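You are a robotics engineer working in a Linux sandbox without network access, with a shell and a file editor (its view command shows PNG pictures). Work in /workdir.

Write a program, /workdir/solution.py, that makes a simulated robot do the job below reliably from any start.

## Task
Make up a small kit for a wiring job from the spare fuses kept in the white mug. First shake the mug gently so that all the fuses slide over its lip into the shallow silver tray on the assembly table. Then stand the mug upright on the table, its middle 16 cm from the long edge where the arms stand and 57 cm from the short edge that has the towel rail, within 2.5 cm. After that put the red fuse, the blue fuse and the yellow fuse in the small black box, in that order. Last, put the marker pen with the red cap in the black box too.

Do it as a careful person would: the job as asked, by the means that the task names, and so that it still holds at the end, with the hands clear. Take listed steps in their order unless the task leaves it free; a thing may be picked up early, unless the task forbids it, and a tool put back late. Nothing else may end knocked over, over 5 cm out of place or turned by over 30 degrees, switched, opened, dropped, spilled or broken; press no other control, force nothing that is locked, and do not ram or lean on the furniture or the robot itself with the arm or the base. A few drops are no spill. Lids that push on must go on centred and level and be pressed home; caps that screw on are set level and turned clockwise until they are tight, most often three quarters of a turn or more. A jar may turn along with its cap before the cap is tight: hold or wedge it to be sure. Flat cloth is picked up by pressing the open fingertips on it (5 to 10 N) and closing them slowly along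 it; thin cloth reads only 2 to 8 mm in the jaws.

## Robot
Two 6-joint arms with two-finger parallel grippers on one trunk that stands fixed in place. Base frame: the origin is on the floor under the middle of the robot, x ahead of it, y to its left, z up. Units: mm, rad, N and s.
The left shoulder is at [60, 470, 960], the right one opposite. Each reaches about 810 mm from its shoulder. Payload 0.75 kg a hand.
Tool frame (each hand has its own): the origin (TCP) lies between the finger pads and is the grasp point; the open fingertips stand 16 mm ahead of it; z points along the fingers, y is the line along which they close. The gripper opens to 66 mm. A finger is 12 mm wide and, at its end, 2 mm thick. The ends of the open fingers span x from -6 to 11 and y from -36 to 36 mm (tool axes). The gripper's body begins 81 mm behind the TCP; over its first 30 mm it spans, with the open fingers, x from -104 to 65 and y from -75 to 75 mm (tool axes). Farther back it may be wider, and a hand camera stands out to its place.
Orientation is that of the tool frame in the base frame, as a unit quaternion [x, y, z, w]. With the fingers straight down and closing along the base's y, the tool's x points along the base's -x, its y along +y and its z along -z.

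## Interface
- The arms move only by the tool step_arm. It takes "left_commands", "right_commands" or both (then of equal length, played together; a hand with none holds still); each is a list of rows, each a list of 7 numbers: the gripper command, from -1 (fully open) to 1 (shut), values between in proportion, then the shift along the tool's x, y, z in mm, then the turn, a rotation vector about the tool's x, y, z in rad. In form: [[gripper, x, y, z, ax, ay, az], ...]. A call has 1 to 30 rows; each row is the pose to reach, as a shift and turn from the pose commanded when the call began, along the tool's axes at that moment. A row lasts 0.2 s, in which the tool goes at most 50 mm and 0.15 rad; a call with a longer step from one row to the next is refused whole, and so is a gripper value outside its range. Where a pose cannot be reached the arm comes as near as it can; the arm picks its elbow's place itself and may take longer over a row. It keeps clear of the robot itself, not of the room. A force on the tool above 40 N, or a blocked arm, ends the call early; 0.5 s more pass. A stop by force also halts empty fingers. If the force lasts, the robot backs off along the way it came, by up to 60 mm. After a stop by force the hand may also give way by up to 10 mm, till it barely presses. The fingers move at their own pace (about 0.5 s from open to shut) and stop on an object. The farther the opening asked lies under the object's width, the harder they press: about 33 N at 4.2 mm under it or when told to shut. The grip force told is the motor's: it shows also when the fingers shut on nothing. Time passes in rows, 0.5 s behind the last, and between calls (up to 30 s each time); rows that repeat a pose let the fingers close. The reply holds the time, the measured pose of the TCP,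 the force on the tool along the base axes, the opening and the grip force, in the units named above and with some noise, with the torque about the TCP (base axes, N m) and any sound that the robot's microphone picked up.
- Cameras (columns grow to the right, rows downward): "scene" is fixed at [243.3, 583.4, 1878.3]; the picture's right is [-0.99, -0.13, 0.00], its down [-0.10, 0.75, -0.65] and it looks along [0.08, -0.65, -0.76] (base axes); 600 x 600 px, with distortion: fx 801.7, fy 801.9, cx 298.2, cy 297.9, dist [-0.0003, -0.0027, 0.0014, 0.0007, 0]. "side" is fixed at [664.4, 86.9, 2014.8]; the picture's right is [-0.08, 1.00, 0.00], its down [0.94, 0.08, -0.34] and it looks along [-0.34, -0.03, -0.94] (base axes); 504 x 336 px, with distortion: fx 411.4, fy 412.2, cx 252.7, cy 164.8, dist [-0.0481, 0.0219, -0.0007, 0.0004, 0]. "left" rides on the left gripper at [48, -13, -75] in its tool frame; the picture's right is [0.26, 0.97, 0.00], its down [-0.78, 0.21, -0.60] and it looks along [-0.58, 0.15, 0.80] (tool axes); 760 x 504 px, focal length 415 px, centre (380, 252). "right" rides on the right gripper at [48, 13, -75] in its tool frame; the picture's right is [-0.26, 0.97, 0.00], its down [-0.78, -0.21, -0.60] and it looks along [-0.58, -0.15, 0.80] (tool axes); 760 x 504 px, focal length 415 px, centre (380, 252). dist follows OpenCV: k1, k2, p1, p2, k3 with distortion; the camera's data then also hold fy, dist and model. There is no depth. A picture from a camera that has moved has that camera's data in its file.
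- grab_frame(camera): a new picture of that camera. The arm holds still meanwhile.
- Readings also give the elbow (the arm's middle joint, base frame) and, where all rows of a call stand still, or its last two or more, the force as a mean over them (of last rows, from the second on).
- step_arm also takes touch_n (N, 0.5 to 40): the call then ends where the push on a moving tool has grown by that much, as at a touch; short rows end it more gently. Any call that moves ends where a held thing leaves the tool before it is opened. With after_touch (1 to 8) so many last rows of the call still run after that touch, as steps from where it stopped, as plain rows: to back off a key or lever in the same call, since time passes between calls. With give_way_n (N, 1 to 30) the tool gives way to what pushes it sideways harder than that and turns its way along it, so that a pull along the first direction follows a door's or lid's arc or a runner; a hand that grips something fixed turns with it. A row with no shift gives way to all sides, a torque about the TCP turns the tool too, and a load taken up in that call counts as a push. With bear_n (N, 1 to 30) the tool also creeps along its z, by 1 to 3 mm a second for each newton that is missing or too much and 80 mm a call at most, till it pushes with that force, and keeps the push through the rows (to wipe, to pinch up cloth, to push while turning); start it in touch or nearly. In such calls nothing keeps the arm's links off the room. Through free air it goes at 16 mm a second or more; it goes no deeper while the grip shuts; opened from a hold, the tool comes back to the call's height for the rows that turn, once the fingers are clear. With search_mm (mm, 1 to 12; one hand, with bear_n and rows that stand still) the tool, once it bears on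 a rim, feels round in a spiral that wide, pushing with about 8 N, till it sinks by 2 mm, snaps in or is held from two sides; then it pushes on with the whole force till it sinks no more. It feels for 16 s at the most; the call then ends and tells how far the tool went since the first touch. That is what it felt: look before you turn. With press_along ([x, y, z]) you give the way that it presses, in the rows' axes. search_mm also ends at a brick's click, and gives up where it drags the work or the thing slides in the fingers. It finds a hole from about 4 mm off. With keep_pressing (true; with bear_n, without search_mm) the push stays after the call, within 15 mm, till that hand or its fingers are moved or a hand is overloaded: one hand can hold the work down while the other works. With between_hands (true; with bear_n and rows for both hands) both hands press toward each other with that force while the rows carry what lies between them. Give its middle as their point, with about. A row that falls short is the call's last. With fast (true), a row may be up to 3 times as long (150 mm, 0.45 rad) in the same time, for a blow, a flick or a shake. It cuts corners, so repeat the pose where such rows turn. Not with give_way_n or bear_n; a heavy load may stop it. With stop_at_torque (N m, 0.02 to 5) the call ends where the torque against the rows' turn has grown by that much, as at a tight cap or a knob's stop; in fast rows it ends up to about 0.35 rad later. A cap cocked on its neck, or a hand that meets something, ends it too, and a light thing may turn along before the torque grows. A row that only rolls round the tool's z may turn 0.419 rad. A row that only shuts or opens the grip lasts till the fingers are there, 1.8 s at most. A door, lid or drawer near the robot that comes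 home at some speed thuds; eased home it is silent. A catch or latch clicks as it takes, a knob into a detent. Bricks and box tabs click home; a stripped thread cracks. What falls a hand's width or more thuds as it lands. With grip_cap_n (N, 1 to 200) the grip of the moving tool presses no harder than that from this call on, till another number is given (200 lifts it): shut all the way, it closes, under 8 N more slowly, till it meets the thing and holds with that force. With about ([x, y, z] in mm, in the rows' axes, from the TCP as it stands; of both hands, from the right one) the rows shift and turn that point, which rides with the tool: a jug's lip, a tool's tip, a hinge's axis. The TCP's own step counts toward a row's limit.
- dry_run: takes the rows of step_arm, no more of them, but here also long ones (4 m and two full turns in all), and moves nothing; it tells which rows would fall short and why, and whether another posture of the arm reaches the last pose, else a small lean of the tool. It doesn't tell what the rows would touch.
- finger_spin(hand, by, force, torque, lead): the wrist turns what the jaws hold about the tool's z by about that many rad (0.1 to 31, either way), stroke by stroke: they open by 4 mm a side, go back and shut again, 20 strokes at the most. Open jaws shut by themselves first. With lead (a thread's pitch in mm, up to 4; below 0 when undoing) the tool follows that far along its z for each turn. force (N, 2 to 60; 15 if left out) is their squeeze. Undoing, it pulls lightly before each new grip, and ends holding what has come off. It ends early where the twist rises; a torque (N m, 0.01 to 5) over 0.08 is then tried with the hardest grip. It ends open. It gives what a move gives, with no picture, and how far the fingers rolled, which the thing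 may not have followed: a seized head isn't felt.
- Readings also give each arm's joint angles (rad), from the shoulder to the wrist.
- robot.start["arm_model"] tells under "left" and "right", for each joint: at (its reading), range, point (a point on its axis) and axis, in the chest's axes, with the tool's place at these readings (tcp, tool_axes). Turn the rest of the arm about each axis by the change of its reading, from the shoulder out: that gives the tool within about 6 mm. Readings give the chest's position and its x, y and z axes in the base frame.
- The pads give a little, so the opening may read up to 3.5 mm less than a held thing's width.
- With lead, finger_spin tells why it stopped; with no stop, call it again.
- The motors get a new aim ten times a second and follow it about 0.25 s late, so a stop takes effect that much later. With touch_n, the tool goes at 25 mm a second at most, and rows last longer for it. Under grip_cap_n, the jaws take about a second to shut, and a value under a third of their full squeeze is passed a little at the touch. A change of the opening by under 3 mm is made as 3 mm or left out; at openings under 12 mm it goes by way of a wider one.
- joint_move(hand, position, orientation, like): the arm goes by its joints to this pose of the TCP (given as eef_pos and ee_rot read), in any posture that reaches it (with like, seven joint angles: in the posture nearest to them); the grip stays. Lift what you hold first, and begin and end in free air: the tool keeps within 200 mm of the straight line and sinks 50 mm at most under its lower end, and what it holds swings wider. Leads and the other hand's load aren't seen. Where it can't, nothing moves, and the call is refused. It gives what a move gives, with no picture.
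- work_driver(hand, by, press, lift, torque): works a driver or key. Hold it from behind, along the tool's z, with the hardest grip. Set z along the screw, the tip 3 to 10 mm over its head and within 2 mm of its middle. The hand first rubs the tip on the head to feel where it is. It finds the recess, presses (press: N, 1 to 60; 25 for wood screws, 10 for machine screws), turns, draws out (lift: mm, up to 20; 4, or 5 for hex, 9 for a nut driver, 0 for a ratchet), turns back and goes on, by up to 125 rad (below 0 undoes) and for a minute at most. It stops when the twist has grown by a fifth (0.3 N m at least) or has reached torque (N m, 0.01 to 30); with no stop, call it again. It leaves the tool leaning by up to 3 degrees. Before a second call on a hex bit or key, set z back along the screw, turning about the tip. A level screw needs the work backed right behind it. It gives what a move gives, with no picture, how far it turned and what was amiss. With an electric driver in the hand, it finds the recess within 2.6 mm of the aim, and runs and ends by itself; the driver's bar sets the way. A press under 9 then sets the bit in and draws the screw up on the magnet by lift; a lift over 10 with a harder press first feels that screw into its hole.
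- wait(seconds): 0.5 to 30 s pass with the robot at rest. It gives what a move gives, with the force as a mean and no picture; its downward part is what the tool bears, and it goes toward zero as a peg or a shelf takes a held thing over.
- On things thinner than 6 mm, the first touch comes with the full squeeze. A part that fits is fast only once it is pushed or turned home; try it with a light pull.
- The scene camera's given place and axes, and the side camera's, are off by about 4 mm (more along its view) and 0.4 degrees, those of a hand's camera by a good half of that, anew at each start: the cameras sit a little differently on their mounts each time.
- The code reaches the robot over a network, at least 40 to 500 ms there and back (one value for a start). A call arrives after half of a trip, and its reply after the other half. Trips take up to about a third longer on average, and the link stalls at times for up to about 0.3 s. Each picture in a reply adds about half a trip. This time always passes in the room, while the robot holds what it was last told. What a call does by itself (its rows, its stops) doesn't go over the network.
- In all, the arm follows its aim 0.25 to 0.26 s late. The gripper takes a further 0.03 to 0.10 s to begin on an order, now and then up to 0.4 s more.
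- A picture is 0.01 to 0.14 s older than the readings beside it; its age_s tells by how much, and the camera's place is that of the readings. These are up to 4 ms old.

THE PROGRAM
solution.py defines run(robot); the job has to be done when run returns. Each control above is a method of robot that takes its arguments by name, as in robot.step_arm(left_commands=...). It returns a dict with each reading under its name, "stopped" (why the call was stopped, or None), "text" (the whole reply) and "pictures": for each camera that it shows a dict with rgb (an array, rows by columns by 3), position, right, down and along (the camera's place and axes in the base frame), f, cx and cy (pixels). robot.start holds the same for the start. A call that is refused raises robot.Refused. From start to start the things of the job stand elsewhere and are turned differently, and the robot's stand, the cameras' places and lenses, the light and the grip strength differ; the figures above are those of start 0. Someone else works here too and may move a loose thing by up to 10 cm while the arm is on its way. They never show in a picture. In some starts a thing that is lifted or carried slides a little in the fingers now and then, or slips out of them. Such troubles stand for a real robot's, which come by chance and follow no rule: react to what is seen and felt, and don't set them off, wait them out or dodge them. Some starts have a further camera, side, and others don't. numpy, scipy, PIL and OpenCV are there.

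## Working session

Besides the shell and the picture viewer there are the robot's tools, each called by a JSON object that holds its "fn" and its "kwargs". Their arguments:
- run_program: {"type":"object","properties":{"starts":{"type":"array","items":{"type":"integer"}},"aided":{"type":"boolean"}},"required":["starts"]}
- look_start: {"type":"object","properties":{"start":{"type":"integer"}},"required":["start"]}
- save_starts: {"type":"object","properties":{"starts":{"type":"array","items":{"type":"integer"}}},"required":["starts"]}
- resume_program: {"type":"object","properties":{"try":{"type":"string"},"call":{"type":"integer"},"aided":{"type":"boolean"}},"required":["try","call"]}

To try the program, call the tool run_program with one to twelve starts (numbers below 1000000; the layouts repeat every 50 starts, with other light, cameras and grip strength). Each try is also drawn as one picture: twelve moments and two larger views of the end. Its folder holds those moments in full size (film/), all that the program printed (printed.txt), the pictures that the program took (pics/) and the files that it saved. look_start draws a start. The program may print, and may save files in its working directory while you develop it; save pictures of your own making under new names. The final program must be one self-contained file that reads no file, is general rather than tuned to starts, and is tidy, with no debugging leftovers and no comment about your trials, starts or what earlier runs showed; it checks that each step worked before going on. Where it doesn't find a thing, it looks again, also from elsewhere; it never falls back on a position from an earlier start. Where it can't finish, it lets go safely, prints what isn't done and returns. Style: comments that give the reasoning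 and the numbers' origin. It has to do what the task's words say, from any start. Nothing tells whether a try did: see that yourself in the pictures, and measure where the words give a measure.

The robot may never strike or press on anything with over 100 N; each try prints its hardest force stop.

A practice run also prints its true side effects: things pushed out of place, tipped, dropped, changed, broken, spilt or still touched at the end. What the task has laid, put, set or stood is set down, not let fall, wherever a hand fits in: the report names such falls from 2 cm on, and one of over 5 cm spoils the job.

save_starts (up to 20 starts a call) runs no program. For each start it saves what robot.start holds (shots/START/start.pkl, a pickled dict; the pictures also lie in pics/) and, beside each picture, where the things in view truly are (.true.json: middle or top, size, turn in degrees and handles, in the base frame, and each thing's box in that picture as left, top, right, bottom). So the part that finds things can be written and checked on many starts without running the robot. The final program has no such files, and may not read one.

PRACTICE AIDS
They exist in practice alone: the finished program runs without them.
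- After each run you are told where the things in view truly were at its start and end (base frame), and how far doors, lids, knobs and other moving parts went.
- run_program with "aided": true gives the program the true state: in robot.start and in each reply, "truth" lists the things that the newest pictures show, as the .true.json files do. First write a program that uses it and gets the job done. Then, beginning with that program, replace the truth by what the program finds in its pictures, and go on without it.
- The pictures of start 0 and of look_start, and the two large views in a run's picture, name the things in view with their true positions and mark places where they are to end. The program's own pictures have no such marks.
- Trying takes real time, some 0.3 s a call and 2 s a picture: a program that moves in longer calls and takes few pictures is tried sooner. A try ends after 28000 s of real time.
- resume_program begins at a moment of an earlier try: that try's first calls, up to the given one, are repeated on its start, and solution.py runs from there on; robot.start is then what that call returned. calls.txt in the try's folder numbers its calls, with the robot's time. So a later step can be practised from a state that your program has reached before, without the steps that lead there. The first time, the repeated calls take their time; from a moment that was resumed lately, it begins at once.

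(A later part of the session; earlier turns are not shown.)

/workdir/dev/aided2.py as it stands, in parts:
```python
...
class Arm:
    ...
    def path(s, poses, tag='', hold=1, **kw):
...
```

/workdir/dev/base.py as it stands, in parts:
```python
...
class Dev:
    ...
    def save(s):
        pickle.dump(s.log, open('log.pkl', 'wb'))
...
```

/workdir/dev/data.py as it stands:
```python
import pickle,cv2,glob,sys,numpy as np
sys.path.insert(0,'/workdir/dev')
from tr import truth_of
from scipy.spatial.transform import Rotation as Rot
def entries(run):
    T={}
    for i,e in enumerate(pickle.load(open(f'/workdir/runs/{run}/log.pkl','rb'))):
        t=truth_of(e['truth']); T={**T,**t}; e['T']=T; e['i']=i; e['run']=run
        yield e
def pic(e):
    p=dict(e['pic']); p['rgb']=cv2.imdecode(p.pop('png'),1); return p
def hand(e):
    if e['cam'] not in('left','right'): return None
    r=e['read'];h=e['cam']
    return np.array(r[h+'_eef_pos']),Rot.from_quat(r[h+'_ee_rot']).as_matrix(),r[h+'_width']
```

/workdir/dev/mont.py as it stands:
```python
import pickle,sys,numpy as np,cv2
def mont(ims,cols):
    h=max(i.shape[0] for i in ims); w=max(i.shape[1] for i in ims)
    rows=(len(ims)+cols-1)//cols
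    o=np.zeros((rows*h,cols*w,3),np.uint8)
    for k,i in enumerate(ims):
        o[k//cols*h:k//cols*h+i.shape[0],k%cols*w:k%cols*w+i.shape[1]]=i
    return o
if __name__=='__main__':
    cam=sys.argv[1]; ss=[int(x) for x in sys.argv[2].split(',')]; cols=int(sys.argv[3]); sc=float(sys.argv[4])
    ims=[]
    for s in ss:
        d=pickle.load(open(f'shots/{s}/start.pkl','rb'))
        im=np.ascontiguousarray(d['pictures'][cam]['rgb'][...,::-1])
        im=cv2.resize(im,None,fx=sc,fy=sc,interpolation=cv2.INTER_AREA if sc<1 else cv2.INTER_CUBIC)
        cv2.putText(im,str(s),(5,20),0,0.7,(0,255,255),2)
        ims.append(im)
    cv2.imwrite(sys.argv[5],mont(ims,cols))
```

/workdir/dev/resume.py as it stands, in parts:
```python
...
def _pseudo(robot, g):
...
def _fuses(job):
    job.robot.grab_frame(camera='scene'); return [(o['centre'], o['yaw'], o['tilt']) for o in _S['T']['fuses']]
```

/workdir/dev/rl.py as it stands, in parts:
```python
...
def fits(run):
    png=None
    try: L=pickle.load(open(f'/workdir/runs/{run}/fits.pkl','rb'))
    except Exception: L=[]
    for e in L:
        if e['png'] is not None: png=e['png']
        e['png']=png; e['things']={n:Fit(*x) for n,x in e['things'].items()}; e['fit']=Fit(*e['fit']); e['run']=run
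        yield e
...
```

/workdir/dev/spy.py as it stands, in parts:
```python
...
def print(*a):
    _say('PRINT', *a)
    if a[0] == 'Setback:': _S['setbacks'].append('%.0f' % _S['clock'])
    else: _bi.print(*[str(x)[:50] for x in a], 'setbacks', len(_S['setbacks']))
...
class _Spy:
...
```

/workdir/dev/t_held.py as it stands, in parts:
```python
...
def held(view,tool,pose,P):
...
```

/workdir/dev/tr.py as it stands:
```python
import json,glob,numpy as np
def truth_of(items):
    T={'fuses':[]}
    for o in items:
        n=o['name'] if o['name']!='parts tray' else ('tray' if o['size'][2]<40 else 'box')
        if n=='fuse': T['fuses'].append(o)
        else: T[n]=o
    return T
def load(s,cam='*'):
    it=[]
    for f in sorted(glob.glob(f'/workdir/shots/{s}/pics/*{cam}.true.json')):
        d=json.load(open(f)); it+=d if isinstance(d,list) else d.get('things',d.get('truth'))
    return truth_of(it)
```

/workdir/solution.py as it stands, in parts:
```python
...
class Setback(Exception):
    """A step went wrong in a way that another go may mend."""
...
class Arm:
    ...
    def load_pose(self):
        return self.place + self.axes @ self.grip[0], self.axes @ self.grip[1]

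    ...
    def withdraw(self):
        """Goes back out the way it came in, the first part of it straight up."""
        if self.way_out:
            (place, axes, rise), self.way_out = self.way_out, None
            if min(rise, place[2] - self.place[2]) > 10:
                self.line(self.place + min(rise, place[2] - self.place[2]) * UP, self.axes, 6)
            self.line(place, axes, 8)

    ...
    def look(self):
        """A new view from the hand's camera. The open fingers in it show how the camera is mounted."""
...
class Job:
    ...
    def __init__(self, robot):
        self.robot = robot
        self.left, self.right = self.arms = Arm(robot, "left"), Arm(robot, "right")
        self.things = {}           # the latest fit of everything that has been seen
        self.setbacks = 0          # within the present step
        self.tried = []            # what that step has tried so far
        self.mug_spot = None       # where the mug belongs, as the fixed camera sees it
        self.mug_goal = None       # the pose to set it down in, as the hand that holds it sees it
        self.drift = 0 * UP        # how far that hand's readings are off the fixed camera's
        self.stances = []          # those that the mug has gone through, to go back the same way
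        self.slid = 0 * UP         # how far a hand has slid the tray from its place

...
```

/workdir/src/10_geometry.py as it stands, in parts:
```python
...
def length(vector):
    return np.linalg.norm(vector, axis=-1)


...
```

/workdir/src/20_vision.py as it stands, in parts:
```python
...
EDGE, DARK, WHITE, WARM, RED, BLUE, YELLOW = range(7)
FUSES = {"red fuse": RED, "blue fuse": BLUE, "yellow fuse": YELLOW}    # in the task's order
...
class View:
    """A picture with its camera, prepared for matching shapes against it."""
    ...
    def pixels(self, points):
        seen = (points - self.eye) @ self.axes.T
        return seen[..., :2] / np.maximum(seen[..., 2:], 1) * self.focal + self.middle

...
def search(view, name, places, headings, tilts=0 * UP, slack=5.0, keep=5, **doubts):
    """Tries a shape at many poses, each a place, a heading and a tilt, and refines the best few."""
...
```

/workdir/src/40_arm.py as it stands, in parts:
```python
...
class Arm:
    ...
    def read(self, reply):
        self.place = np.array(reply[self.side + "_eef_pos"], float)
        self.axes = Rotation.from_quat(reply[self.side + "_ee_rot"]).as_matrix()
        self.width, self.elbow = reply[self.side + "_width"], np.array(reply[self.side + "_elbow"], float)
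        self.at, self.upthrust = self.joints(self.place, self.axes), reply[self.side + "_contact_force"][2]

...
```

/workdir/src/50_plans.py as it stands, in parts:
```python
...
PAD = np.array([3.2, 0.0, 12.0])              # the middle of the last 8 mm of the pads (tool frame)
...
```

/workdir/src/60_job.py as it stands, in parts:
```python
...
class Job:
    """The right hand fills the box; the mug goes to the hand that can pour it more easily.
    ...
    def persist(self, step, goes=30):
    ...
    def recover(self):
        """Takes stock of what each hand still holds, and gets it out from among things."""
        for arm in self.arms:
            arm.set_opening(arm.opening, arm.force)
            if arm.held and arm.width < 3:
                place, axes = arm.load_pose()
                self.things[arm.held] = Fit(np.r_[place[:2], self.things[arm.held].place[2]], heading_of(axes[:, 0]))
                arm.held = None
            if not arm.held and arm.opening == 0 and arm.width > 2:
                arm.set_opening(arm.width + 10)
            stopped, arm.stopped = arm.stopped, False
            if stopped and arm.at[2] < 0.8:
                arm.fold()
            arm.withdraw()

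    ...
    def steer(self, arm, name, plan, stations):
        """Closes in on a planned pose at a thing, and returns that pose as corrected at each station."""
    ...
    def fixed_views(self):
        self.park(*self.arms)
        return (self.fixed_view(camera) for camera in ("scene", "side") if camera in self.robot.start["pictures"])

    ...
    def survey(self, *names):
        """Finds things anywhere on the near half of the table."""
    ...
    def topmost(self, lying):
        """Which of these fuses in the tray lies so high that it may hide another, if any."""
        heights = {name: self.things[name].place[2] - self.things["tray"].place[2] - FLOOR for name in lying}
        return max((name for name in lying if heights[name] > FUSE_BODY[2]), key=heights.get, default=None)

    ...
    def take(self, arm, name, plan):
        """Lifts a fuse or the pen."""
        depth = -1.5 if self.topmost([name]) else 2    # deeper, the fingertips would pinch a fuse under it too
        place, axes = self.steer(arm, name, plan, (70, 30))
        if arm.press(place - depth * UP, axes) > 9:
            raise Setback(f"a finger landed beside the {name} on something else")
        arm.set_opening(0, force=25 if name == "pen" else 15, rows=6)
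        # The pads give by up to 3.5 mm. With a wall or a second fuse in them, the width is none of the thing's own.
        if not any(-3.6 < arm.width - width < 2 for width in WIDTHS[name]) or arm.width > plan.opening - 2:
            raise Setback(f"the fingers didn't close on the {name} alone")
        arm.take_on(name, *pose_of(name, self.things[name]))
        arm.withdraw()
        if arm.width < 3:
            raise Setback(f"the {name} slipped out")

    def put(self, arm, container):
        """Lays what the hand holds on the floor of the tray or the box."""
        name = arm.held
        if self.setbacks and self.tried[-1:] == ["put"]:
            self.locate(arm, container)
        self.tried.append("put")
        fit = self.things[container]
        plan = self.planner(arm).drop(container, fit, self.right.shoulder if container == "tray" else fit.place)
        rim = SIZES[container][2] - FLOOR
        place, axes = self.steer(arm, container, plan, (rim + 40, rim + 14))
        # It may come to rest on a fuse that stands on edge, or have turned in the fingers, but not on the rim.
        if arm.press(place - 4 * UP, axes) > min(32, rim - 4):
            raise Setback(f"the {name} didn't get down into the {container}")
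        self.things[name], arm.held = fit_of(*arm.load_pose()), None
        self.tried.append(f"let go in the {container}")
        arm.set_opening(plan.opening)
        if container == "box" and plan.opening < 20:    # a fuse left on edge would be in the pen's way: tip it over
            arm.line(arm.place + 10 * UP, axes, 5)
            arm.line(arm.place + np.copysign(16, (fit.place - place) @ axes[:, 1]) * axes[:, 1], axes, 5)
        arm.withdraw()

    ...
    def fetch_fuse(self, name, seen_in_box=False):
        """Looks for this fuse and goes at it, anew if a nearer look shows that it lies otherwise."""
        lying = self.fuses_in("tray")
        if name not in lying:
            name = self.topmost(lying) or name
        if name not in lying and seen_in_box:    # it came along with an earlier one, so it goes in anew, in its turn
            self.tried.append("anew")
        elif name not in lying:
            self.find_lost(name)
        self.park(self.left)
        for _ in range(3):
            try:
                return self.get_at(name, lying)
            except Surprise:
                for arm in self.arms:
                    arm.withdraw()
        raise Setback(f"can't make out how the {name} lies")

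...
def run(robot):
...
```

```bash
cd /workdir; cp -r src src_bak12; cp solution.py final_v1.py; cat dev/build.sh; ls dev; cat src/40_arm.py
```

```text
#!/bin/bash
# build.sh [dev]
cd /workdir; cat src/*.py > solution.py; [ "$1" = dev ] && cat dev/spy.py >> solution.py; python -c "import ast;ast.parse(open('/workdir/solution.py').read())" && wc -l solution.py
aided.py
aided2.py
base.py
build.sh
data.py
e1.py
e2.py
e3.py
e4.py
e7.py
ed.py
ev.sh
fm.py
fuses.pkl
fuses_out.pkl
held.pkl
lag.py
last.sh
lg.sh
lib.py
mk_fuses.py
mont.py
mp.py
ms.py
ov.py
resume.py
rl.py
sb.sh
show.py
spy.py
summ.py
t3.py
t_arm.py
t_arm2.py
t_back.py
t_col.py
t_col2.py
t_corner.py
t_corner2.py
t_depth.py
t_dims.py
t_draw.py
t_edge.py
t_edge2.py
t_finger.py
t_fix.py
t_fix2.py
t_force.py
t_fp.py
t_fp2.py
t_fuse.py
t_fuse2.py
t_fuse3.py
t_fuse_show.py
t_geo.py
t_graze.py
t_hand.py
t_handle.py
t_handle2.py
t_held.py
t_held_data.py
t_inhand.py
t_job.py
t_job2.py
t_job3.py
t_l2.py
t_land.py
t_lay.py
t_map.py
t_miss.py
t_mug.py
t_mugs.py
t_near.py
t_near2.py
t_out.py
t_pen.py
t_plan.py
t_pourplan.py
t_pourz.py
t_pp2.py
t_press.py
t_ref.py
t_ref2.py
t_rise.py
t_room.py
t_scene.py
t_slide.py
t_st.py
t_st2.py
t_top.py
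t_vis.py
t_ways.py
t_width.py
t_wrist.py
tr.py
x1.py
x2.py
x3.py
x4.py
x5.py
x6.py


# ---------------------------------------------------------------------------------- the arms

UPPER_ARM, FOREARM, HAND = 305.9, 300.0, 200.0    # shoulder to elbow to wrist to TCP, from arm_model
WRIST_RADIUS = 68.0                               # with the motors round it
OPEN = 66.0
FIRM = 19.0    # an upward force that is a touch for certain: in free air friction reads as 11 N at most


class Setback(Exception):
    """A step went wrong in a way that another go may mend."""


class Surprise(Setback):
    """From near, a thing turned out to lie otherwise than was planned for."""


def strain(joints):
    """Cost of postures. The hard limits lie a little inside the joints' ranges, clear of the straight
    wrist, and clear of the straight elbow, where friction reads as a large force."""
    _, shoulder, elbow, roll, wrist, spin = np.moveaxis(joints, -1, 0)
    cost = 0
    for angle, easy, hard in ((elbow, 0.9, 0.5), (elbow, 2.2, 2.6), (shoulder, -0.4, -0.8), (shoulder, 1.15, 1.3),
                              (abs(roll), 1.6, 2.7), (wrist, 0.6, 0.3), (wrist, 2.0, 2.16), (abs(spin), 2.2, 2.95)):
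        share = np.maximum((angle - easy) / (hard - easy), 0)
        cost = cost + 3 * np.minimum(share, 1) ** 2 + 100 * (share > 1) * share
    return cost


def lead(joints, sense):
    """How far each joint's aim has to be ahead of it to drive it in this sense, as measured by moving
    the joints to and fro. The shoulder's friction and its sag both grow with the wrist's reach."""
    reach = UPPER_ARM * np.sin(joints[1]) + FOREARM * np.sin(joints[1] + joints[2])
    return (sense * [2, 0.038 * reach, 7, 3, 3, 2] - [0, 0.08 * reach, 0, 0, 0, 0]) / 1000


class Arm:
    """One arm with its gripper and camera."""

    def __init__(self, robot, side):
        self.robot, self.side = robot, side
        self.shoulder = np.add(robot.start["chest position"], [60, 470 if side == "left" else -470, 0])
        self.read(robot.start)
        self.aim, self.opening, self.force = self.at, OPEN, 200
        self.way_out = None                  # what `withdraw` needs while the fingers are among things
        self.stopped = False                 # whether the last move ended early
        self.sense = np.zeros(6)             # in which each joint was last driven
        self.held, self.grip = None, None    # the name of what is held and its pose in the tool frame
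        picture = robot.start["pictures"][side]
        self.eye = self.axes.T @ (picture["position"] - self.place)
        self.eye_axes = np.array([picture["right"], picture["down"], picture["along"]]) @ self.axes
        self.housing = self.eye + grid((-8, 0, 8), (-8, 8), (-1, -9, -17)) @ self.eye_axes    # of the camera
        self.mount_errors = []
        self.tilt = 0 * UP                   # by which the hand's readings last made standing things lean

    def read(self, reply):
        self.place = np.array(reply[self.side + "_eef_pos"], float)
        self.axes = Rotation.from_quat(reply[self.side + "_ee_rot"]).as_matrix()
        self.width, self.elbow = reply[self.side + "_width"], np.array(reply[self.side + "_elbow"], float)
        self.at, self.upthrust = self.joints(self.place, self.axes), reply[self.side + "_contact_force"][2]

    def joints(self, places, axes):
        """Waist, shoulder, elbow, forearm roll, wrist pitch and tool roll for poses, elbow up."""
        wrist = places - HAND * axes[..., 2] - self.shoulder
        cosine = (length(wrist) ** 2 - UPPER_ARM ** 2 - FOREARM ** 2) / (2 * UPPER_ARM * FOREARM)
        waist, elbow = heading_of(wrist), np.arccos(np.clip(cosine, -1, 1))
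        shoulder = (np.arctan2(length(wrist[..., :2]), wrist[..., 2])
                    - np.arctan2(FOREARM * np.sin(elbow), UPPER_ARM + FOREARM * np.cos(elbow)))
        rest = np.swapaxes(tool_axes(waist, shoulder + elbow - np.pi / 2), -1, -2) @ axes
        return np.stack([waist, shoulder, elbow, heading_of(rest[..., 2]), np.arccos(np.clip(rest[..., 2, 2], -1, 1)),
                         np.arctan2(rest[..., 2, 1], -rest[..., 2, 0])], axis=-1)

    def poses(self, joints):
        waist, shoulder, elbow, roll, wrist, spin = np.moveaxis(joints, -1, 0)
        upper, fore = (tool_axes(waist, angle - np.pi / 2) for angle in (shoulder, shoulder + elbow))
        axes = fore @ tool_axes(roll, wrist - np.pi / 2) @ rot(np.multiply.outer(spin, UP))
        return self.shoulder + UPPER_ARM * upper[..., 2] + FOREARM * fore[..., 2] + HAND * axes[..., 2], axes

    def load_points(self):
        return self.grip[0] + outline(self.held) @ self.grip[1].T if self.held else np.zeros((0, 3))

    def points(self, opening, spare=0):
        """The hand with its camera and what it holds (tool frame)."""
        return np.vstack([hand_points(opening, spare), self.housing, self.load_points()])

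    def hide_in(self, view):
        """Covers the forearm, the hand and what it holds in another camera's view."""
        hand, link = self.points(self.width), 28 * grid((-1, 1), (-1, 1), (-1, 1))
        for part in (hand[hand[:, 2] > -60], hand[hand[:, 2] < -50]):
            view.cover(self.place + part @ self.axes.T, 8)
        view.cover(np.vstack([self.elbow + link, self.place - HAND * self.axes[:, 2] + link]), 8)

    def load_pose(self):
        return self.place + self.axes @ self.grip[0], self.axes @ self.grip[1]

    def take_on(self, name, place, axes):
        """Notes that the thing at this pose now moves with the hand."""
        self.held, self.grip = name, ((place - self.place) @ self.axes, self.axes.T @ axes)

    def holding_at(self, places, axes):
        """Tool poses that bring the held thing to these poses."""
        axes = axes @ self.grip[1].T
        return places - turned(axes, self.grip[0]), axes

    def send(self, aims, wobble=0 * UP, **options):
        """Plays these joint aims as rows, every other one shifted by `wobble` either way."""
        for first in range(0, len(aims), 30):
            part = aims[first:first + 30]
            (origin, frame), (places, axes) = self.poses(self.aim), self.poses(part)
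            places[:-1] += np.outer((-1) ** np.arange(len(part) - 1), wobble)
            grip = np.full(len(part), 1 - 2 * self.opening / OPEN)
            rows = np.c_[grip, (places - origin) @ frame, rotvec(frame.T @ axes)]
            reply = self.robot.step_arm(**{self.side + "_commands": rows.tolist()}, **options)
            self.read(reply)
            self.aim = part[-1]
            # A stop leaves the aim where the arm is; so does a row that falls short, without a word.
            sagged, _ = self.poses(self.aim - lead(self.at, np.zeros(6)))
            if reply["stopped"] or length(self.place - sagged) > 60:
                self.aim, self.sense, self.stopped = self.at, np.zeros(6), True
                raise Setback(f"the {self.side} arm was stopped: {reply['stopped'] or 'out of reach'}")

    def trail(self):
        """The soft joints trail their aims; this is the part of it that `lead` doesn't explain."""
        return self.aim - self.at - lead(self.at, self.sense)

    def follow(self, path, pace, trail=None, **options):
        """Runs through joint angles at `pace` mm a row; slower where the elbow is nearly straight.
        The aims allow for the present trail, unless another is given."""
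        aims, wanted, trail = [self.aim], self.at, self.trail() if trail is None else trail
        for joints in path:
            moves = abs(joints - wanted) > 0.002    # about 1 mm at the tool
            wanted, self.sense = np.where(moves, joints, wanted), np.where(moves, np.sign(joints - wanted), self.sense)
            aims.append(wanted + lead(wanted, self.sense) + trail)
        places, axes = self.poses(np.array(aims))
        shifts, turns = length(np.diff(places, axis=0)), length(rotvec(np.swapaxes(axes[:-1], 1, 2) @ axes[1:]))
        stretches = abs(np.diff(1 / np.maximum(np.array(aims)[:, 2], 0.2)))
        needed = np.max([shifts / pace, turns / min(pace / 120, 0.13), stretches / 0.09], axis=0)    # limit: 0.15 rad
        rows = np.r_[0, np.cumsum(needed + 1e-6)]
        steps = np.linspace(0, rows[-1], int(rows[-1]) + 2)[1:]
        self.send(np.array([[np.interp(step, rows, column) for column in np.transpose(aims)]
                            for step in [*steps, steps[-1]]]), **options)

    def line(self, place, axes, pace=12.0, **options):
        """Goes straight to a pose, as far as that can be reached."""
        turn = rotvec(self.axes.T @ axes)
        shares = np.linspace(0, 1, int(max(length(place - self.place) / 3, length(turn) / 0.03)) + 2)[1:, None]
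        path = self.joints(self.place + shares * (place - self.place), self.axes @ rot(shares * turn))
        if path[:, 2].min() < min(0.3, self.at[2] - 0.05):
            raise Setback(f"the {self.side} arm can't reach that far")
        self.follow(path, pace, **options)

    def press(self, place, axes, back=UP):
        """Advances to a pose from the direction `back` until something is in the way, eases off
        there, and returns how far short it stayed.

        The force reading is mostly friction, so a touch is told by the tool staying behind. The arm
        gives by 1 to 2 N a mm, and stages of 7 mm keep a touch light.
        """
        distance, free = (self.place - place) @ back, self.trail()
        for left in np.linspace(distance, 0, int(abs(distance) / 7) + 2)[1:]:
            self.line(place + left * back, axes, 4)
            behind = (self.place - place) @ back - left
            easy = behind < 1.5 and self.upthrust < FIRM
            if self.upthrust > FIRM or (behind > 3.5 and not self.nudge(-back)):
                break
            if easy:
                free = self.trail()
        short, sense, clear = (self.place - place) @ back, self.sense, self.joints(self.place + 1.5 * back, self.axes)
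        if not easy:    # Backing off may overshoot by 5 mm, so the spot is then aimed at from above again.
            self.follow([clear], 4, trail=free)
            self.sense = sense
            self.send(np.tile(clear + lead(clear, sense) + free, (3, 1)))
        return short

    def nudge(self, way):
        """Moves the aim on twice by 2.5 mm, and tells whether the tool followed."""
        start = self.place
        for _ in range(2):
            self.line(self.place + 2.5 * way, self.axes, 4)
            if self.upthrust > FIRM or (self.place - start) @ way > 1.2:
                return self.upthrust <= FIRM
        return False

    def withdraw(self):
        """Goes back out the way it came in, the first part of it straight up."""
        if self.way_out:
            (place, axes, rise), self.way_out = self.way_out, None
            if min(rise, place[2] - self.place[2]) > 10:
                self.line(self.place + min(rise, place[2] - self.place[2]) * UP, self.axes, 6)
            self.line(place, axes, 8)

    def fold(self):
        """Bends a nearly straight arm. Friction reads as the largest force where shoulder and elbow
        turn against each other, so they take turns: up by the one, then in by the other."""
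        self.way_out, upright = None, self.axes
        for turns in ((-0.2, -0.005), (0.005, 0.25)):
            place, axes = self.poses(self.at + [0, *turns, 0, 0, 0])
            self.follow([self.joints(place + HAND * (upright - axes)[:, 2], upright)], 8)

    def set_opening(self, opening, force=200, rows=4):
        self.opening, self.force = min(opening, OPEN), force
        self.send(np.tile(self.aim, (rows, 1)), grip_cap_n=force)

    def look(self):
        """A new view from the hand's camera. The open fingers in it show how the camera is mounted."""
        picture = self.robot.grab_frame(camera=self.side)["pictures"][self.side]
        if self.width > 40 and not self.held and len(self.mount_errors) < 4:
            self.mount_errors.append(mount_error(picture, self.place, self.axes, self.width))
        error = max(self.mount_errors, key=lambda found: found[1], default=[0 * UP])[0]
        picture = {**picture, "position": picture["position"] - self.axes @ error}
        return View(picture, (self.place, self.axes, self.width))
```

```bash
cd /workdir; sed -n 70,110p runs/048_start2048/calls.txt | tr '\n' ';'; cat dev/ed.py; cat src/00_head.py
```

```text
70 143.4 s step_arm;71 144.8 s step_arm;72 144.9 s grab_frame;73 147.6 s step_arm;74 147.7 s grab_frame;75 149.8 s step_arm;76 152.4 s step_arm;77 153.6 s step_arm;78 154.6 s step_arm;79 157.0 s step_arm;80 160.1 s step_arm;81 162.6 s step_arm;82 164.8 s step_arm;83 168.1 s step_arm;84 169.7 s step_arm;85 169.7 s grab_frame;86 171.8 s step_arm;87 171.9 s grab_frame;88 173.7 s step_arm;89 174.9 s step_arm;90 176.1 s step_arm;91 177.5 s step_arm;92 178.7 s step_arm;93 179.9 s step_arm;94 181.3 s step_arm;95 182.4 s step_arm;96 183.8 s step_arm;97 184.8 s step_arm;98 185.8 s step_arm;99 187.6 s step_arm;100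 189.0 s step_arm;101 190.6 s step_arm;102 194.8 s step_arm;103 195.8 s step_arm;104 197.8 s step_arm;105 199.4 s step_arm;106 199.5 s grab_frame;107 204.5 s grab_frame;108 212.1 s step_arm;109 212.2 s grab_frame;110 220.8 s step_arm;G,V,M,A,P,J=['/workdir/src/%s.py'%n for n in '10_geometry 20_vision 30_model 40_arm 50_plans 60_job'.split()]
H='/workdir/src/00_head.py'; SPY='/workdir/dev/spy.py'
def sub(path, old, new, count=1):
    s=open(path).read()
    assert s.count(old)>=1, (path, old)
    assert count!=1 or s.count(old)==1, (path, old, s.count(old))
    open(path,'w').write(s.replace(old,new))
def between(path, a, b, new):
    s=open(path).read(); i=s.index(a); j=s.index(b,i)
    open(path,'w').write(s[:i]+new+s[j:])
"""Makes up a fuse kit: pours the fuses from the mug into the tray, stands the mug at its place,
and puts the red, the blue and the yellow fuse and then the marker pen into the black box.

Things are found by matching their outlines in the pictures: roughly with the fixed cameras, and
exactly with the camera of the hand that is about to touch them. A hand's readings are some
millimetres and degrees off, but its camera is off with it, so every last approach is steered by
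that camera. Poses and paths are chosen against a simple model of the hand and of the things.

Units are mm, rad and N, in the base frame. A pose is a pair of a place and a matrix whose columns
are the axes. The sizes of the things and of the fingers were measured in calibrated pictures.
"""
from collections import namedtuple
from copy import copy
from functools import partial
from itertools import chain

import cv2
import numpy as np
from scipy.spatial.transform import Rotation
```

```bash
cd /workdir; cat dev/spy.py; cat dev/resume.py; cat dev/lg.sh dev/sb.sh; sed -n 55,72p runs/048_start2048/calls.txt | tr '\n' ';'
```

```text
# ======================= DEV ONLY =======================
import pickle as _pk, time as _tm, builtins as _bi, traceback as _tb
np.set_printoptions(precision=1, suppress=True, linewidth=250)
_S = dict(T={}, depth=0, clock=0, n=0, log=[], txt=None, setbacks=[], ind=0)
def _say(*a):
    if _S['txt'] is None: _S['txt'] = open('log.txt', 'w')
    _bi.print('%6.1f' % _S['clock'], ' ' * _S['ind'], *a, file=_S['txt'], flush=True)
def print(*a):
    _say('PRINT', *a)
    if a[0] == 'Setback:': _S['setbacks'].append('%.0f' % _S['clock'])
    else: _bi.print(*[str(x)[:50] for x in a], 'setbacks', len(_S['setbacks']))
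def _truth(items):
    T = _S['T']; fs = []
    for o in items:
        n = o['name'] if o['name'] != 'parts tray' else ('tray' if o['size'][2] < 40 else 'box')
        n = 'pen' if n == 'marker pen' else n
        if n == 'fuse': fs.append(o); continue
        if n in ('tray', 'box', 'pen', 'mug') and n in T and n not in [a.held for a in _S['job'].arms] and n not in _S.get('was', ()):
            if np.abs(np.subtract(T[n]['centre'], o['centre'])).max() > 3: _say('MOVED', n, T[n]['centre'], T[n]['yaw'], '->', o['centre'], o['yaw'], o['tilt'])
        T[n] = o
    T['fuses'] = fs; _S['was'] = [a.held for a in _S['job'].arms] if 'job' in _S else []
def _true_fit(n, near=None):
    T = _S['T']
    if n == 'corner' and 'assembly table' in T:
        top = T['assembly table']['top']; return Fit(np.array([top[0] - 412, top[1] + 923, 920.]), 0.), 0
    if n in FUSES:
        if not T.get('fuses'): return None
        c = near.place + 6 * near.axes[:, 1]; o = min(T['fuses'], key=lambda o: length(o['centre'] - c))
        return Fit(np.array(o['centre']) - 6 * near.axes[:, 1], np.radians(o['yaw'])), o['tilt']
    if n not in T: return None
    o = T[n]; a = np.radians(o['yaw']); c = np.array(o['centre'], float)
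    if n == 'mug': c -= 19 * flat(a)
    return Fit(np.array([c[0], c[1], c[2] if n == 'pen' else c[2] - o['size'][2] / 2]), a), o['tilt']
class _Spy:
    def __init__(s, r): s.r = r; s.start = r.start; s.Refused = r.Refused; s.calls = 0
    def step_arm(s, **k):
        r = s.r.step_arm(**k); _S['clock'] = r['clock']; s.calls += 1
        h = 'left' if 'left_commands' in k else 'right'
        extra = [l for l in r['text'].split('\n') if not l.startswith(('left', 'right', 'chest', 'clock', 'stopped', 'truth'))]
        _say('.%d' % s.calls, h[0], len(k[h + '_commands']), np.array(r[h + '_eef_pos']), 'F', np.round(r[h + '_contact_force']), 'w', r[h + '_width'], r[h + '_grasp_force'], 'J', np.round(np.array(r[h + '_joint angles'])[[1, 3, 5]] * 100).astype(int), (r['stopped'] or '')[:60], extra or '')
        return r
    def grab_frame(s, camera):
        r = s.r.grab_frame(camera=camera); s.calls += 1
        if 'truth' in r: _truth(r['truth'])
        _say('.%d' % s.calls, 'PIC', camera)
        return r
def _draw(view, name, fit, path):
    im = np.ascontiguousarray(view.rgb[..., ::-1]).copy()
    cs, _ = cv2.findContours(view.open, cv2.RETR_LIST, cv2.CHAIN_APPROX_SIMPLE); cv2.drawContours(im, cs, -1, (255, 0, 255), 1)
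    R = fit.axes; o = fit.place if name in LOOSE else view.pivot + rot(fit.tilt) @ (fit.place - view.pivot)
    for m in SHAPES[name]:
        P = o + R @ m[:3]; t = R @ m[3:6]; c = P - view.eye
        if (R @ m[6:9]) @ c > 0 or m[10]: continue
        s = np.cross(t, c); d = length(s); s /= d; r = m[9]
        P = P + np.cross(t, s) * r * r / d + s * r * np.sqrt(max(0, 1 - r * r / d / d))
        if (P - view.eye) @ view.axes[2] < 5: continue
        a, b = (np.clip(view.pixels(np.array([P - 1.2 * t, P + 1.2 * t])) - 0.5, -3000, 3000) * 16).astype(int)
        cv2.line(im, tuple(a), tuple(b), (0, 255, 0), 1, cv2.LINE_AA, 4)
    cv2.putText(im, path + ' %s q%.2f' % (name, fit.quality), (4, 20), 0, 0.7, (0, 255, 255), 2)
    cv2.imwrite(path + '.jpg', im)
def _wrap_fit(f):
    def g(view, name, *a, **k):
        _S['depth'] += 1; t = _tm.process_time()
        try: fit = f(view, name, *a, **k)
        finally: _S['depth'] -= 1
        if _S['depth'] == 0:
            if fit is None: _say('   ', f.__name__, name, None); return fit
            _S['n'] += 1; tf = _true_fit(name, fit)
            per = np.pi / 2 if name in FUSES else 2 * np.pi if name == 'mug' else np.pi
            err = 'ERR %s yaw %.1f ttilt %d' % (fit.place - tf[0].place, np.degrees(wrap(fit.heading - tf[0].heading, per)), tf[1]) if tf else ''
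            _say('   #%d' % _S['n'], f.__name__, name, fit.place, 'h %.0f' % np.degrees(fit.heading), 'tilt', np.degrees(fit.tilt[:2]), 'q %.2f seen %.2f' % (fit.quality, fit.seen), err, '%.1fs' % (_tm.process_time() - t))
            _draw(view, name, fit, 'f%03d' % _S['n'])
            _S['log'].append(dict(n=_S['n'], f=f.__name__, name=name, png=cv2.imencode('.png', view.rgb)[1] if view is not _S.get('lastview') else None, open=np.packbits(view.open), eye=view.eye, axes=view.axes, focal=view.focal, middle=view.middle,
                                  pivot=view.pivot, on_hand=view.on_hand, fit=tuple(fit), args=[tuple(x) if isinstance(x, tuple) else x for x in a if not callable(x) and not (isinstance(x, np.ndarray) and x.size > 500)], kw={n: tuple(x) if isinstance(x, tuple) else x for n, x in k.items()}, T=dict(_S['T']),
                                  things={n: tuple(x) for n, x in _S['job'].things.items()}))
            _S['lastview'] = view
        return fit
    return g
refine, search, find_fuse = map(_wrap_fit, (refine, search, find_fuse))
def _short(x):
    if isinstance(x, Arm): return x.side
    if isinstance(x, Plan): return 'Plan(%.1f at %s h %.0f p %.0f open %.0f)' % (x.cost, x.place, np.degrees(heading_of(x.axes[:, 1])) - 90, np.degrees(np.arcsin(np.clip(-x.axes[2, 2], -1, 1))), x.opening)
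    if isinstance(x, (View, Fit)): return '_'
    if isinstance(x, (tuple, list)): return ' '.join(map(_short, x))
    if isinstance(x, np.ndarray) and x.ndim > 1: return '[]'
    if isinstance(x, (float, np.floating)): return '%.1f' % x
    return str(x)
def _wrap(cls, n, enter=True):
    f = getattr(cls, n)
    def g(s, *a, **k):
        if enter: _say(n, _short(a))
        _S['ind'] += 1
        try: r = f(s, *a, **k)
        finally: _S['ind'] -= 1
        if r is not None and n not in ('locate', 'view_from'): _say(n, '=', _short(r), ('| off %s' % (s.place - a[0])) if n == 'press' else '')
        if n == 'settle': _say('settled', s.place - a[0], '%.1f' % np.degrees(length(rotvec(s.axes.T @ a[1]))), np.round(s.trail * 1000).astype(int).tolist())
        if n == 'take_mug' or n == 'check_grip' or (n == 'swing_mug'):
            arm = r if n == 'take_mug' else a[0]
            if arm.held: p, R = arm.load_pose(); _say('   LOAD', arm.held, p + (R @ [19, 0, 47.5] if arm.held == 'mug' else 0), 'tilt %.1f' % np.degrees(np.arccos(R[2, 2])), 'true(last pic)', {k: _S['T'].get(arm.held, {}).get(k) for k in ('centre', 'tilt', 'yaw')})
        if n == 'fuses_in': _say('   TRUE fuses', [(o['centre'], o['yaw'], o['tilt']) for o in _S['T'].get('fuses', [])])
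        return r
    setattr(cls, n, g)
for _n in 'recover steer survey locate fuses_in check_grip get_bearings mug_shift take_mug swing_mug set_mug_down pour stand_mug take put draw_out fetch_fuse get_at find_lost slide_tray pull_tray put_tray_back box_up clear_away'.split(): _wrap(Job, _n)
for _n in 'grasp wall drop fingertip handle pour viewpoint'.split(): _wrap(Planner, _n, False)
for _n in 'press'.split(): _wrap(Arm, _n, False)
_wrap(Arm, 'fold'); _wrap(Job, 'mug_cost', False)
_stays = Job.tray_stays
def _stays2(s, arm, first):
    views = []; look = s.fixed_view
    s.fixed_view = lambda c: (views.append(look(c)), views[-1])[1]
    try: r = _stays(s, arm, first)
    finally: del s.fixed_view
    first = copy(first); first.open = views[0].open; fit = s.things['tray']
    m = [v.quality(SHAPES['tray'], *pose_of('tray', fit), 1.5) for v in (first, views[0])]
    _S['n'] += 1; _draw(views[0], 'tray', fit, 'f%03d' % _S['n'])
    _say('   #%d' % _S['n'], 'tray_stays', r, 'seen %.2f drop %.2f' % (m[0][1], m[0][0] - m[1][0]), 'true mug', _S['T']['mug']['centre'], _S['T']['mug']['tilt'], 'read', arm.load_pose()[0] + arm.load_pose()[1] @ [19, 0, 47.5], 'fuses', [o['centre'] for o in _S['T']['fuses']])
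    return r
Job.tray_stays = _stays2
_init = Job.__init__
def _init2(s, robot): _init(s, robot); _S['job'] = s
Job.__init__ = _init2
_run = run
def run(robot):
    if 'truth' in robot.start: _truth(robot.start['truth'])
    t = _tm.process_time()
    try: _run(_Spy(robot))
    except Exception: _say(_tb.format_exc()); _bi.print(_tb.format_exc()[-400:])
    finally:
        _pk.dump(_S['log'], open('fits.pkl', 'wb'))
        m, c = _true_fit('mug'), _true_fit('corner')
        out = [o['centre'] for o in _S['T'].get('fuses', []) if 'box' in _S['T'] and length(np.subtract(o['centre'], _S['T']['box']['centre'])[:2]) > 80]
        if m and c: print('RESULT mug axis', (m[0].place - c[0].place - [160, -570, 0])[:2], 'cpu %.0f' % (_tm.process_time() - t), 'FUSES OUTSIDE' if out else '', out or '')

# ---- resume helper
def _pseudo(robot, g):
    class P: arms = []
    _S['job'] = P
    r = robot.wait(seconds=0.5); st = dict(r); st['pictures'] = {}
    for c in ('scene', 'left', 'right'):
        x = robot.grab_frame(camera=c); st['pictures'][c] = x['pictures'][c]
        if 'truth' in x: _truth(x['truth']); st['truth'] = x['truth']
    st.setdefault('chest position', robot.start.get('chest position'))
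    p = P(); p.start = st; p.Refused = robot.Refused; p.step_arm = robot.step_arm; p.grab_frame = robot.grab_frame
    return p
def _fuses(job):
    job.robot.grab_frame(camera='scene'); return [(o['centre'], o['yaw'], o['tilt']) for o in _S['T']['fuses']]
#!/bin/bash
# lg.sh run from to [all]
awk -v a=${2:-0} -v b=${3:-99999} '$1+0>=a && $1+0<=b' /workdir/runs/$1/log.txt | { [ -n "$4" ] && cat || grep -v -E '^ *[0-9.]+ +\.[0-9]+ (l|r|PIC)|viewpoint =|locate |settled|survey '; } | sed -E 's/ +/ /g; s/\[ /[/g' | cut -c1-${W:-200}
#!/bin/bash
for r in /workdir/runs/$1_start*; do o=$(awk '/PRINT Setback|heard/ {print; next} /MOVED/ {gsub(/[][,]/," "); dx=$4-$9; dy=$5-$10; if (dx*dx+dy*dy>100 || $13>3) print}' $r/log.txt | sed -E 's/ +/ /g; s/\.0 / /g' | cut -c1-${W:-130} | head -${2:-8}); [ -n "$o" ] && { echo "== $(basename $r)"; echo "$o"; }; done
55 95.8 s step_arm;56 97.0 s step_arm;57 98.7 s step_arm;58 101.1 s step_arm;59 104.3 s step_arm;60 108.1 s step_arm;61 111.8 s step_arm;62 111.8 s grab_frame;63 122.8 s step_arm;64 122.9 s grab_frame;65 127.4 s step_arm;66 127.4 s grab_frame;67 130.4 s step_arm;68 130.5 s grab_frame;69 141.8 s step_arm;70 143.4 s step_arm;71 144.8 s step_arm;72 144.9 s grab_frame;
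```

```bash
cd /workdir; cat dev/lib.py | head -30; ls -d runs/04[2-7]_start*/fits.pkl | wc -l; cat > dev/t_two.py <<'EOF'
import sys, glob, pickle, re, json
import numpy as np, cv2
src=''.join(open(f).read() for f in sorted(glob.glob('/workdir/src/*.py'))); exec(src)
from multiprocessing import Pool
pic0=json.load(open('/workdir/start0/pics/000_right.json'))
EYE=np.array([48,13,-75.]); EAX=np.array([[-0.26,0.97,0],[-0.78,-0.21,-0.60],[-0.58,-0.15,0.80]])
def one(run):
    log=pickle.load(open(run+'/fits.pkl','rb')); width={}; held={}; w=None; h=None; cont=None
    for l in open(run+'/log.txt'):
        m=re.search(r'\.\d+ r .* w ([\d.]+)',l)
        if m: w=float(m.group(1))
        m=re.search(r'box_up (\w+ fuse|pen)',l)
        if m: h=m.group(1)
        m=re.search(r'#(\d+) refine box',l)
        if m: width[int(m.group(1))]=w; held[int(m.group(1))]=h
    out=[]; prev=None
    for e in log:
        if e['n'] in width and held[e['n']] in ('red fuse','blue fuse') and e['png'] is not None:
            rgb=cv2.imdecode(e['png'],1)
            R=e['axes'].T@EAX; u,s,vt=np.linalg.svd(R); R=u@vt
            v=View(dict(rgb=rgb,position=e['eye'],right=e['axes'][0],down=e['axes'][1],along=e['axes'][2],f=e['focal'][0],cx=e['middle'][0],cy=e['middle'][1]),(e['pivot'],R,width[e['n']]))
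            later=list(range(FUSES[held[e['n']]]+1,YELLOW+1))
            c=v.pixels(e['pivot']+R@PAD)
            def area(x):
                px=np.argwhere((x*v.open>0.6).any(axis=0))[:,::-1]
                return int((length(px-c)<140).sum())
            if prev and prev[0]==e['n']-1:
                out.append((run[-13:],e['n'],held[e['n']],area(v.colours[later]),area(np.minimum(v.colours[later],prev[1].colours[later]))))
            prev=(e['n'],v)
    return out
if __name__=='__main__':
    runs=[r[:-9] for r in sorted(glob.glob('/workdir/runs/04[2-7]_start*/fits.pkl'))]
    with Pool(4) as p: res=sum(p.map(one,runs),[])
    print(len(res))
    for r in sorted(res,key=lambda r:-r[4])[:14]: print(r)
EOF
timeout 550 python dev/t_two.py
```

```text
import glob,sys,pickle,time,cv2,numpy as np
sys.path.insert(0,'/workdir/dev')
from data import *
from tr import load
from mont import mont
np.set_printoptions(precision=1,suppress=True,linewidth=200)
for _f in sorted(glob.glob(__import__('os').environ.get('SRC','/workdir/src')+'/*.py')): exec(compile(open(_f).read(),_f,'exec'))
def true_fit(T,n):
    o=T['marker pen' if n=='pen' else n]; a=np.radians(o['yaw']); c=np.array(o['centre'],float)
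    if n=='mug': c-=19*flat(a)
    return Fit(np.array([c[0],c[1],c[2] if n=='pen' else 920.]),a)
def true_corner(T):
    top=T['assembly table']['top']; return np.array([top[0]-412,top[1]+923,920.])
def canvas(view,sc=1):
    im=np.ascontiguousarray(view.rgb[...,::-1]).copy()
    cs,_=cv2.findContours(view.open,cv2.RETR_LIST,cv2.CHAIN_APPROX_SIMPLE); cv2.drawContours(im,cs,-1,(255,0,255),1)
    return im if sc==1 else cv2.resize(im,None,fx=sc,fy=sc,interpolation=cv2.INTER_CUBIC)
def draw(view,name,fit,im=None,col=(0,255,0),sc=1):
    marks=SHAPES[name]
    if im is None: im=canvas(view,sc)
    R=rot(fit.tilt)@rot(fit.heading*UP); o=fit.place if name=='pen' or name in FUSES else view.pivot+rot(fit.tilt)@(fit.place-view.pivot)
    for m in marks:
        P=o+R@m[:3];t=R@m[3:6];c=P-view.eye
        if (R@m[6:9])@c>0: continue
        s=np.cross(t,c);d=np.linalg.norm(s);s/=d;r=m[9]
        P=P+np.cross(t,s)*r*r/d+s*r*np.sqrt(max(0,1-r*r/d/d))
        if (P-view.eye)@view.axes[2]<5: continue
        a,b=(np.clip(view.pixels(np.array([P-1.5*t,P+1.5*t]))*sc-0.5,-3000,3000)*16).astype(int)
        if m[10]==0: cv2.line(im,tuple(a),tuple(b),col,1,cv2.LINE_AA,4)
        elif name not in FUSES: cv2.circle(im,tuple((a+b)//2),24,(255,128,0),-1,cv2.LINE_AA,4)
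49
70
('044_start1016', 33, 'red fuse', 3063, 1642)
('046_start1026', 33, 'red fuse', 4578, 829)
('047_start1042', 33, 'red fuse', 1318, 257)
('046_start1030', 51, 'blue fuse', 10, 9)
('044_start1012', 33, 'red fuse', 0, 0)
('044_start1012', 44, 'blue fuse', 0, 0)
('044_start1013', 34, 'red fuse', 0, 0)
('044_start1013', 45, 'blue fuse', 0, 0)
('044_start1014', 33, 'red fuse', 0, 0)
('044_start1014', 44, 'blue fuse', 0, 0)
('044_start1015', 33, 'red fuse', 0, 0)
('044_start1015', 44, 'blue fuse', 0, 0)
('044_start1016', 44, 'blue fuse', 0, 0)
('044_start1017', 73, 'red fuse', 27, 0)
```

```bash
cd /workdir; python - <<'EOF'
from PIL import Image
o=Image.new('RGB',(3*456,2*302))
for i,r in enumerate(('044_start1016','046_start1026','047_start1042')):
    for j,n in enumerate((32,33)):
        o.paste(Image.open(f'/workdir/runs/{r}/f{n:03d}.jpg').resize((456,302)),(456*i,302*j))
o.save('/workdir/v/a.png')
EOF
```

```text
(no output)
```

View /workdir/v/a.png

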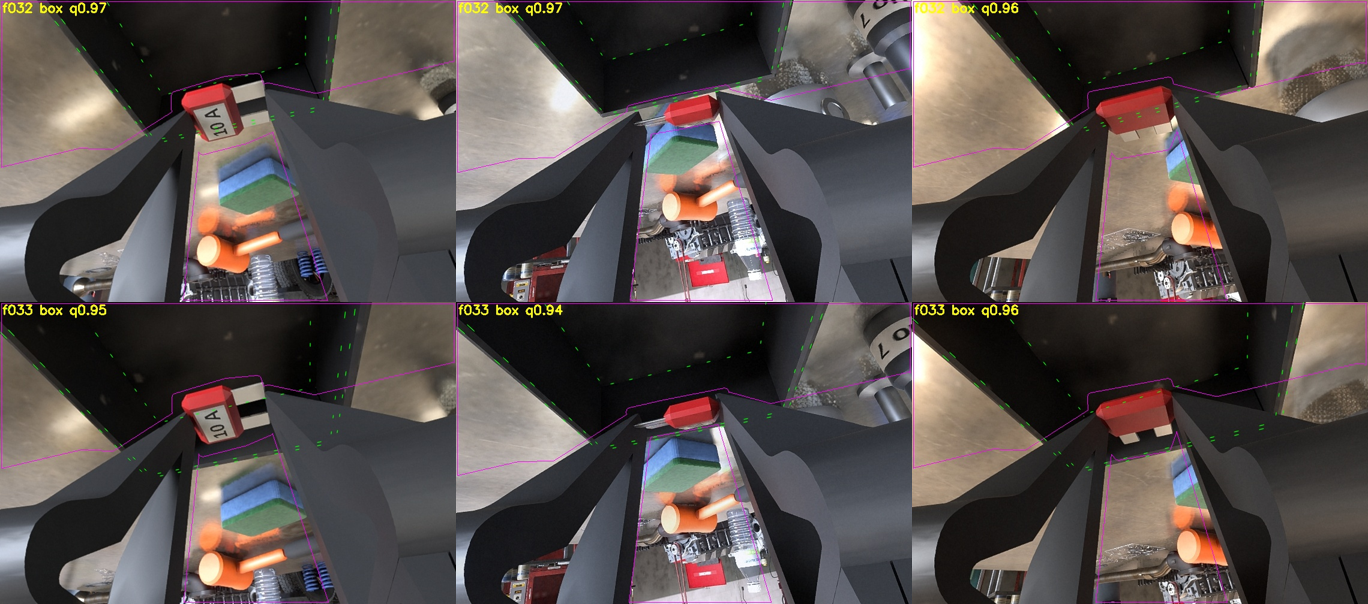

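```bash
cd /workdir; python - <<'EOF'
import sys; sys.path.insert(0,'/workdir/dev'); from ed import *
sub(J,'''        depth = -1.5 if self.topmost([name]) else 2    # deeper, the fingertips would pinch a fuse under it too
''','''        depth = -1.5 if self.topmost([name]) else 2    # deeper, the fingertips would pinch a fuse under it too
        if "pair" in self.tried:    # they have all the same, so they try higher up its 8 mm, by turns
            depth -= (1.5, 3)[self.setbacks % 2]
''')
sub(J,'''    def put(self, arm, container):
''','''    def holds_pair(self, arm, earlier):
        """Whether a fuse that isn't due yet is pinched along with the held one. Only what is in the
        fingers has kept its place in the hand's picture since the `earlier` view from elsewhere."""
        view, later = arm.look(), slice(FUSES[arm.held] + 1, None)
        kept = np.minimum(earlier.colours[later], view.colours[later]).max(axis=0) * view.open > 0.6
        apart = length(np.argwhere(kept)[:, ::-1] - view.pixels(arm.load_pose()[0]))
        return (apart < 120).sum() > 400    # in pixels: a fuse's length, and a sliver of it 1 mm wide

    def put(self, arm, container):
''')
sub(J,'''        place, axes = self.steer(arm, container, plan, (rim + 40, rim + 14))
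''','''        watchful = container == "box" and name in list(FUSES)[:-1] and self.tried.count("pair") < 4
        earlier = arm.look() if watchful else None
        place, axes = self.steer(arm, container, plan, (rim + 40, rim + 14))
        if watchful and self.holds_pair(arm, earlier):
            self.tried.append("pair")
            arm.withdraw()
            self.put(arm, "tray")
            raise Setback(f"another fuse came along with the {name}")
''')
sub(J,'''                arm.held = None
            if not arm.held and arm.opening''','''                self.tried.append(f"lost the {arm.held}")
                arm.held = None
            if not arm.held and arm.opening''')
sub(J,'''        if name not in lying:
            name = self.topmost(lying) or name
''','''        if name not in lying and f"lost the {name}" not in self.tried:
            name = self.topmost(lying) or name
''')
sub(SPY,"for _n in 'recover steer","for _n in 'holds_pair recover steer")
EOF
grep -n "self.tried" src/60_job.py; cat > dev/r_pair.py <<'EOF'

def run(robot):
    job = Job(_Spy(_pseudo(robot, None)))
    job.things["edge"] = max(map(find_long_edge, job.fixed_views()), key=lambda fit: fit.quality)
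    job.survey("mug", "tray", "box", "pen")
    for name in FUSES:
        print(name, job.persist(partial(job.box_up, name), 10), _fuses(job))
EOF
dev/build.sh dev; cat dev/resume.py dev/r_pair.py >> solution.py
```

```text
28:        self.tried = []            # what that step has tried so far
36:        self.setbacks, self.tried, troubled = 0, [], False
56:                self.tried.append(f"lost the {arm.held}")
343:        if "shaken" in self.tried:
346:            missing, twice = [name for name in FUSES if name not in lying], self.tried.count("shaken") > 1
358:            if self.tried.count("alarm") < 3 and not self.tray_stays(arm, first):    # three in a row are false
359:                self.tried.append("alarm")
362:        self.tried.append("shaken")
375:        if length(self.mug_spot - self.things["mug"].place) < min(within + 2 * len(self.tried), 21):
377:        self.tried.append(shift * (length(shift) < 25))
378:        self.take_mug(shift + np.sum(self.tried, axis=0) / 2)
386:        if "pair" in self.tried:    # they have all the same, so they try higher up its 8 mm, by turns
411:        if self.setbacks and self.tried[-1:] == ["put"]:
413:        self.tried.append("put")
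417:        watchful = container == "box" and name in list(FUSES)[:-1] and self.tried.count("pair") < 4
421:            self.tried.append("pair")
429:        self.tried.append(f"let go in the {container}")
510:        if name not in lying and f"lost the {name}" not in self.tried:
513:            self.tried.append("anew")
538:            if name not in lying or (ways[0].cost < 6 and not self.tried):
552:            return way.cost + max(way.plan.cost - RISKY, 0) + 4 * self.tried.count((way.action, way.arm, way.name))
557:        self.tried.append((best.action, best.arm, best.name))
585:            if seen and ("let go in the box" in self.tried or self.tried.count("anew") > 2):
1704 solution.py
```

```bash
cd /workdir; python - <<'EOF'
import sys; sys.path.insert(0,'/workdir/dev'); from ed import *
sub(J,'''                self.tried.append(f"lost the {arm.held}")
                arm.held = None
''','''                self.lost, arm.held = arm.held, None
''')
sub(J,'''        if name not in lying and f"lost the {name}" not in self.tried:
''','''        if name not in lying and name != self.lost:    # then it may lie under another
''')
sub(J,'''        self.mug_spot = None ''','''        self.lost = None           # what last slipped out of a hand
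        self.mug_spot = None ''')
EOF
dev/build.sh dev; cat dev/resume.py dev/r_pair.py >> solution.py
```

```text
1704 solution.py
```

{"fn": "resume_program", "kwargs": {"try": "048_start2048", "call": 64, "aided": true}}

```text
start 2048: the program ran to its end; ended at 383 s after 146 calls; force stops 0; side effects: none; picture: runs/049_start2048/film.png
truly, at the start (base frame, mm): mug middle [412.0, 130.0, 967.0], turned -180.0 degrees; parts tray middle [430.0, -13.0, 935.0], turned -27.0 degrees; assembly table top [682.0, -223.0, 920.0], turned -90.0 degrees; fuse middle [432.0, 118.0, 931.0], turned -90.0 degrees; parts tray middle [405.0, -231.0, 947.0], turned 107.0 degrees; fuse middle [432.0, 143.0, 936.0], turned -90.0 degrees; fuse middle [432.0, 145.0, 943.0], turned -98.0 degrees; marker pen middle [300.0, -35.0, 929.0], turned 94.0 degrees; sponge middle [585.0, -400.0, 936.0]; spanner middle [575.0, 20.0, 923.0], turned -86.0 degrees; fuel injector middle [575.0, -170.0, 995.0], turned -90.0 degrees; radiator cap middle [570.0, 435.0, 935.0], turned -10.0 degrees
truly, at the end (base frame, mm): mug middle [419.0, 115.0, 967.0], turned -165.0 degrees; parts tray middle [431.0, -9.0, 935.0], turned -27.0 degrees; assembly table top [682.0, -223.0, 920.0], turned -90.0 degrees; fuse middle [409.0, -236.0, 928.0], turned -158.0 degrees; parts tray middle [401.0, -232.0, 947.0], turned 107.0 degrees; fuse middle [389.0, -194.0, 928.0], turned -70.0 degrees; fuse middle [416.0, -267.0, 928.0], turned 110.0 degrees; marker pen middle [300.0, -35.0, 929.0], turned 94.0 degrees; fuel injector middle [575.0, -170.0, 995.0], turned -90.0 degrees; sponge middle [585.0, -400.0, 936.0]; piston middle [670.0, -280.0, 972.0], turned -70.0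 degrees; tappet middle [657.0, -190.0, 947.0], turned -90.0 degrees; tappet middle [661.0, -145.0, 947.0], turned -90.0 degrees; tappet middle [665.0, -100.0, 947.0], turned -90.0 degrees; radiator cap middle [570.0, 435.0, 935.0], turned -10.0 degrees; spanner middle [575.0, 20.0, 923.0], turned -86.0 degrees
truly, parts that move: cap tester pump handle turns from 0 (shut) to 35 (open) degrees: -0 at the start, -0 to -0 on the way, -0 at the end; cap tester bleed button slides from 0 (shut) to 6 (open) mm: -0 at the start, -0 to -0 on the way, -0 at the end; ring filer crank turns from 0 (shut) to 360 (open) degrees: 0 at the start, 0 to 0 on the way, 0 at the end
red fuse True [([412.0, -234.0, 928.0], -159.0, 180), ([441.0, - setbacks 0
blue fuse True [([410.0, -234.0, 928.0], -158.0, 180), ([390.0, - setbacks 0
yellow fuse True [([409.0, -236.0, 928.0], -158.0, 180), ([389.0, - setbacks 0
```

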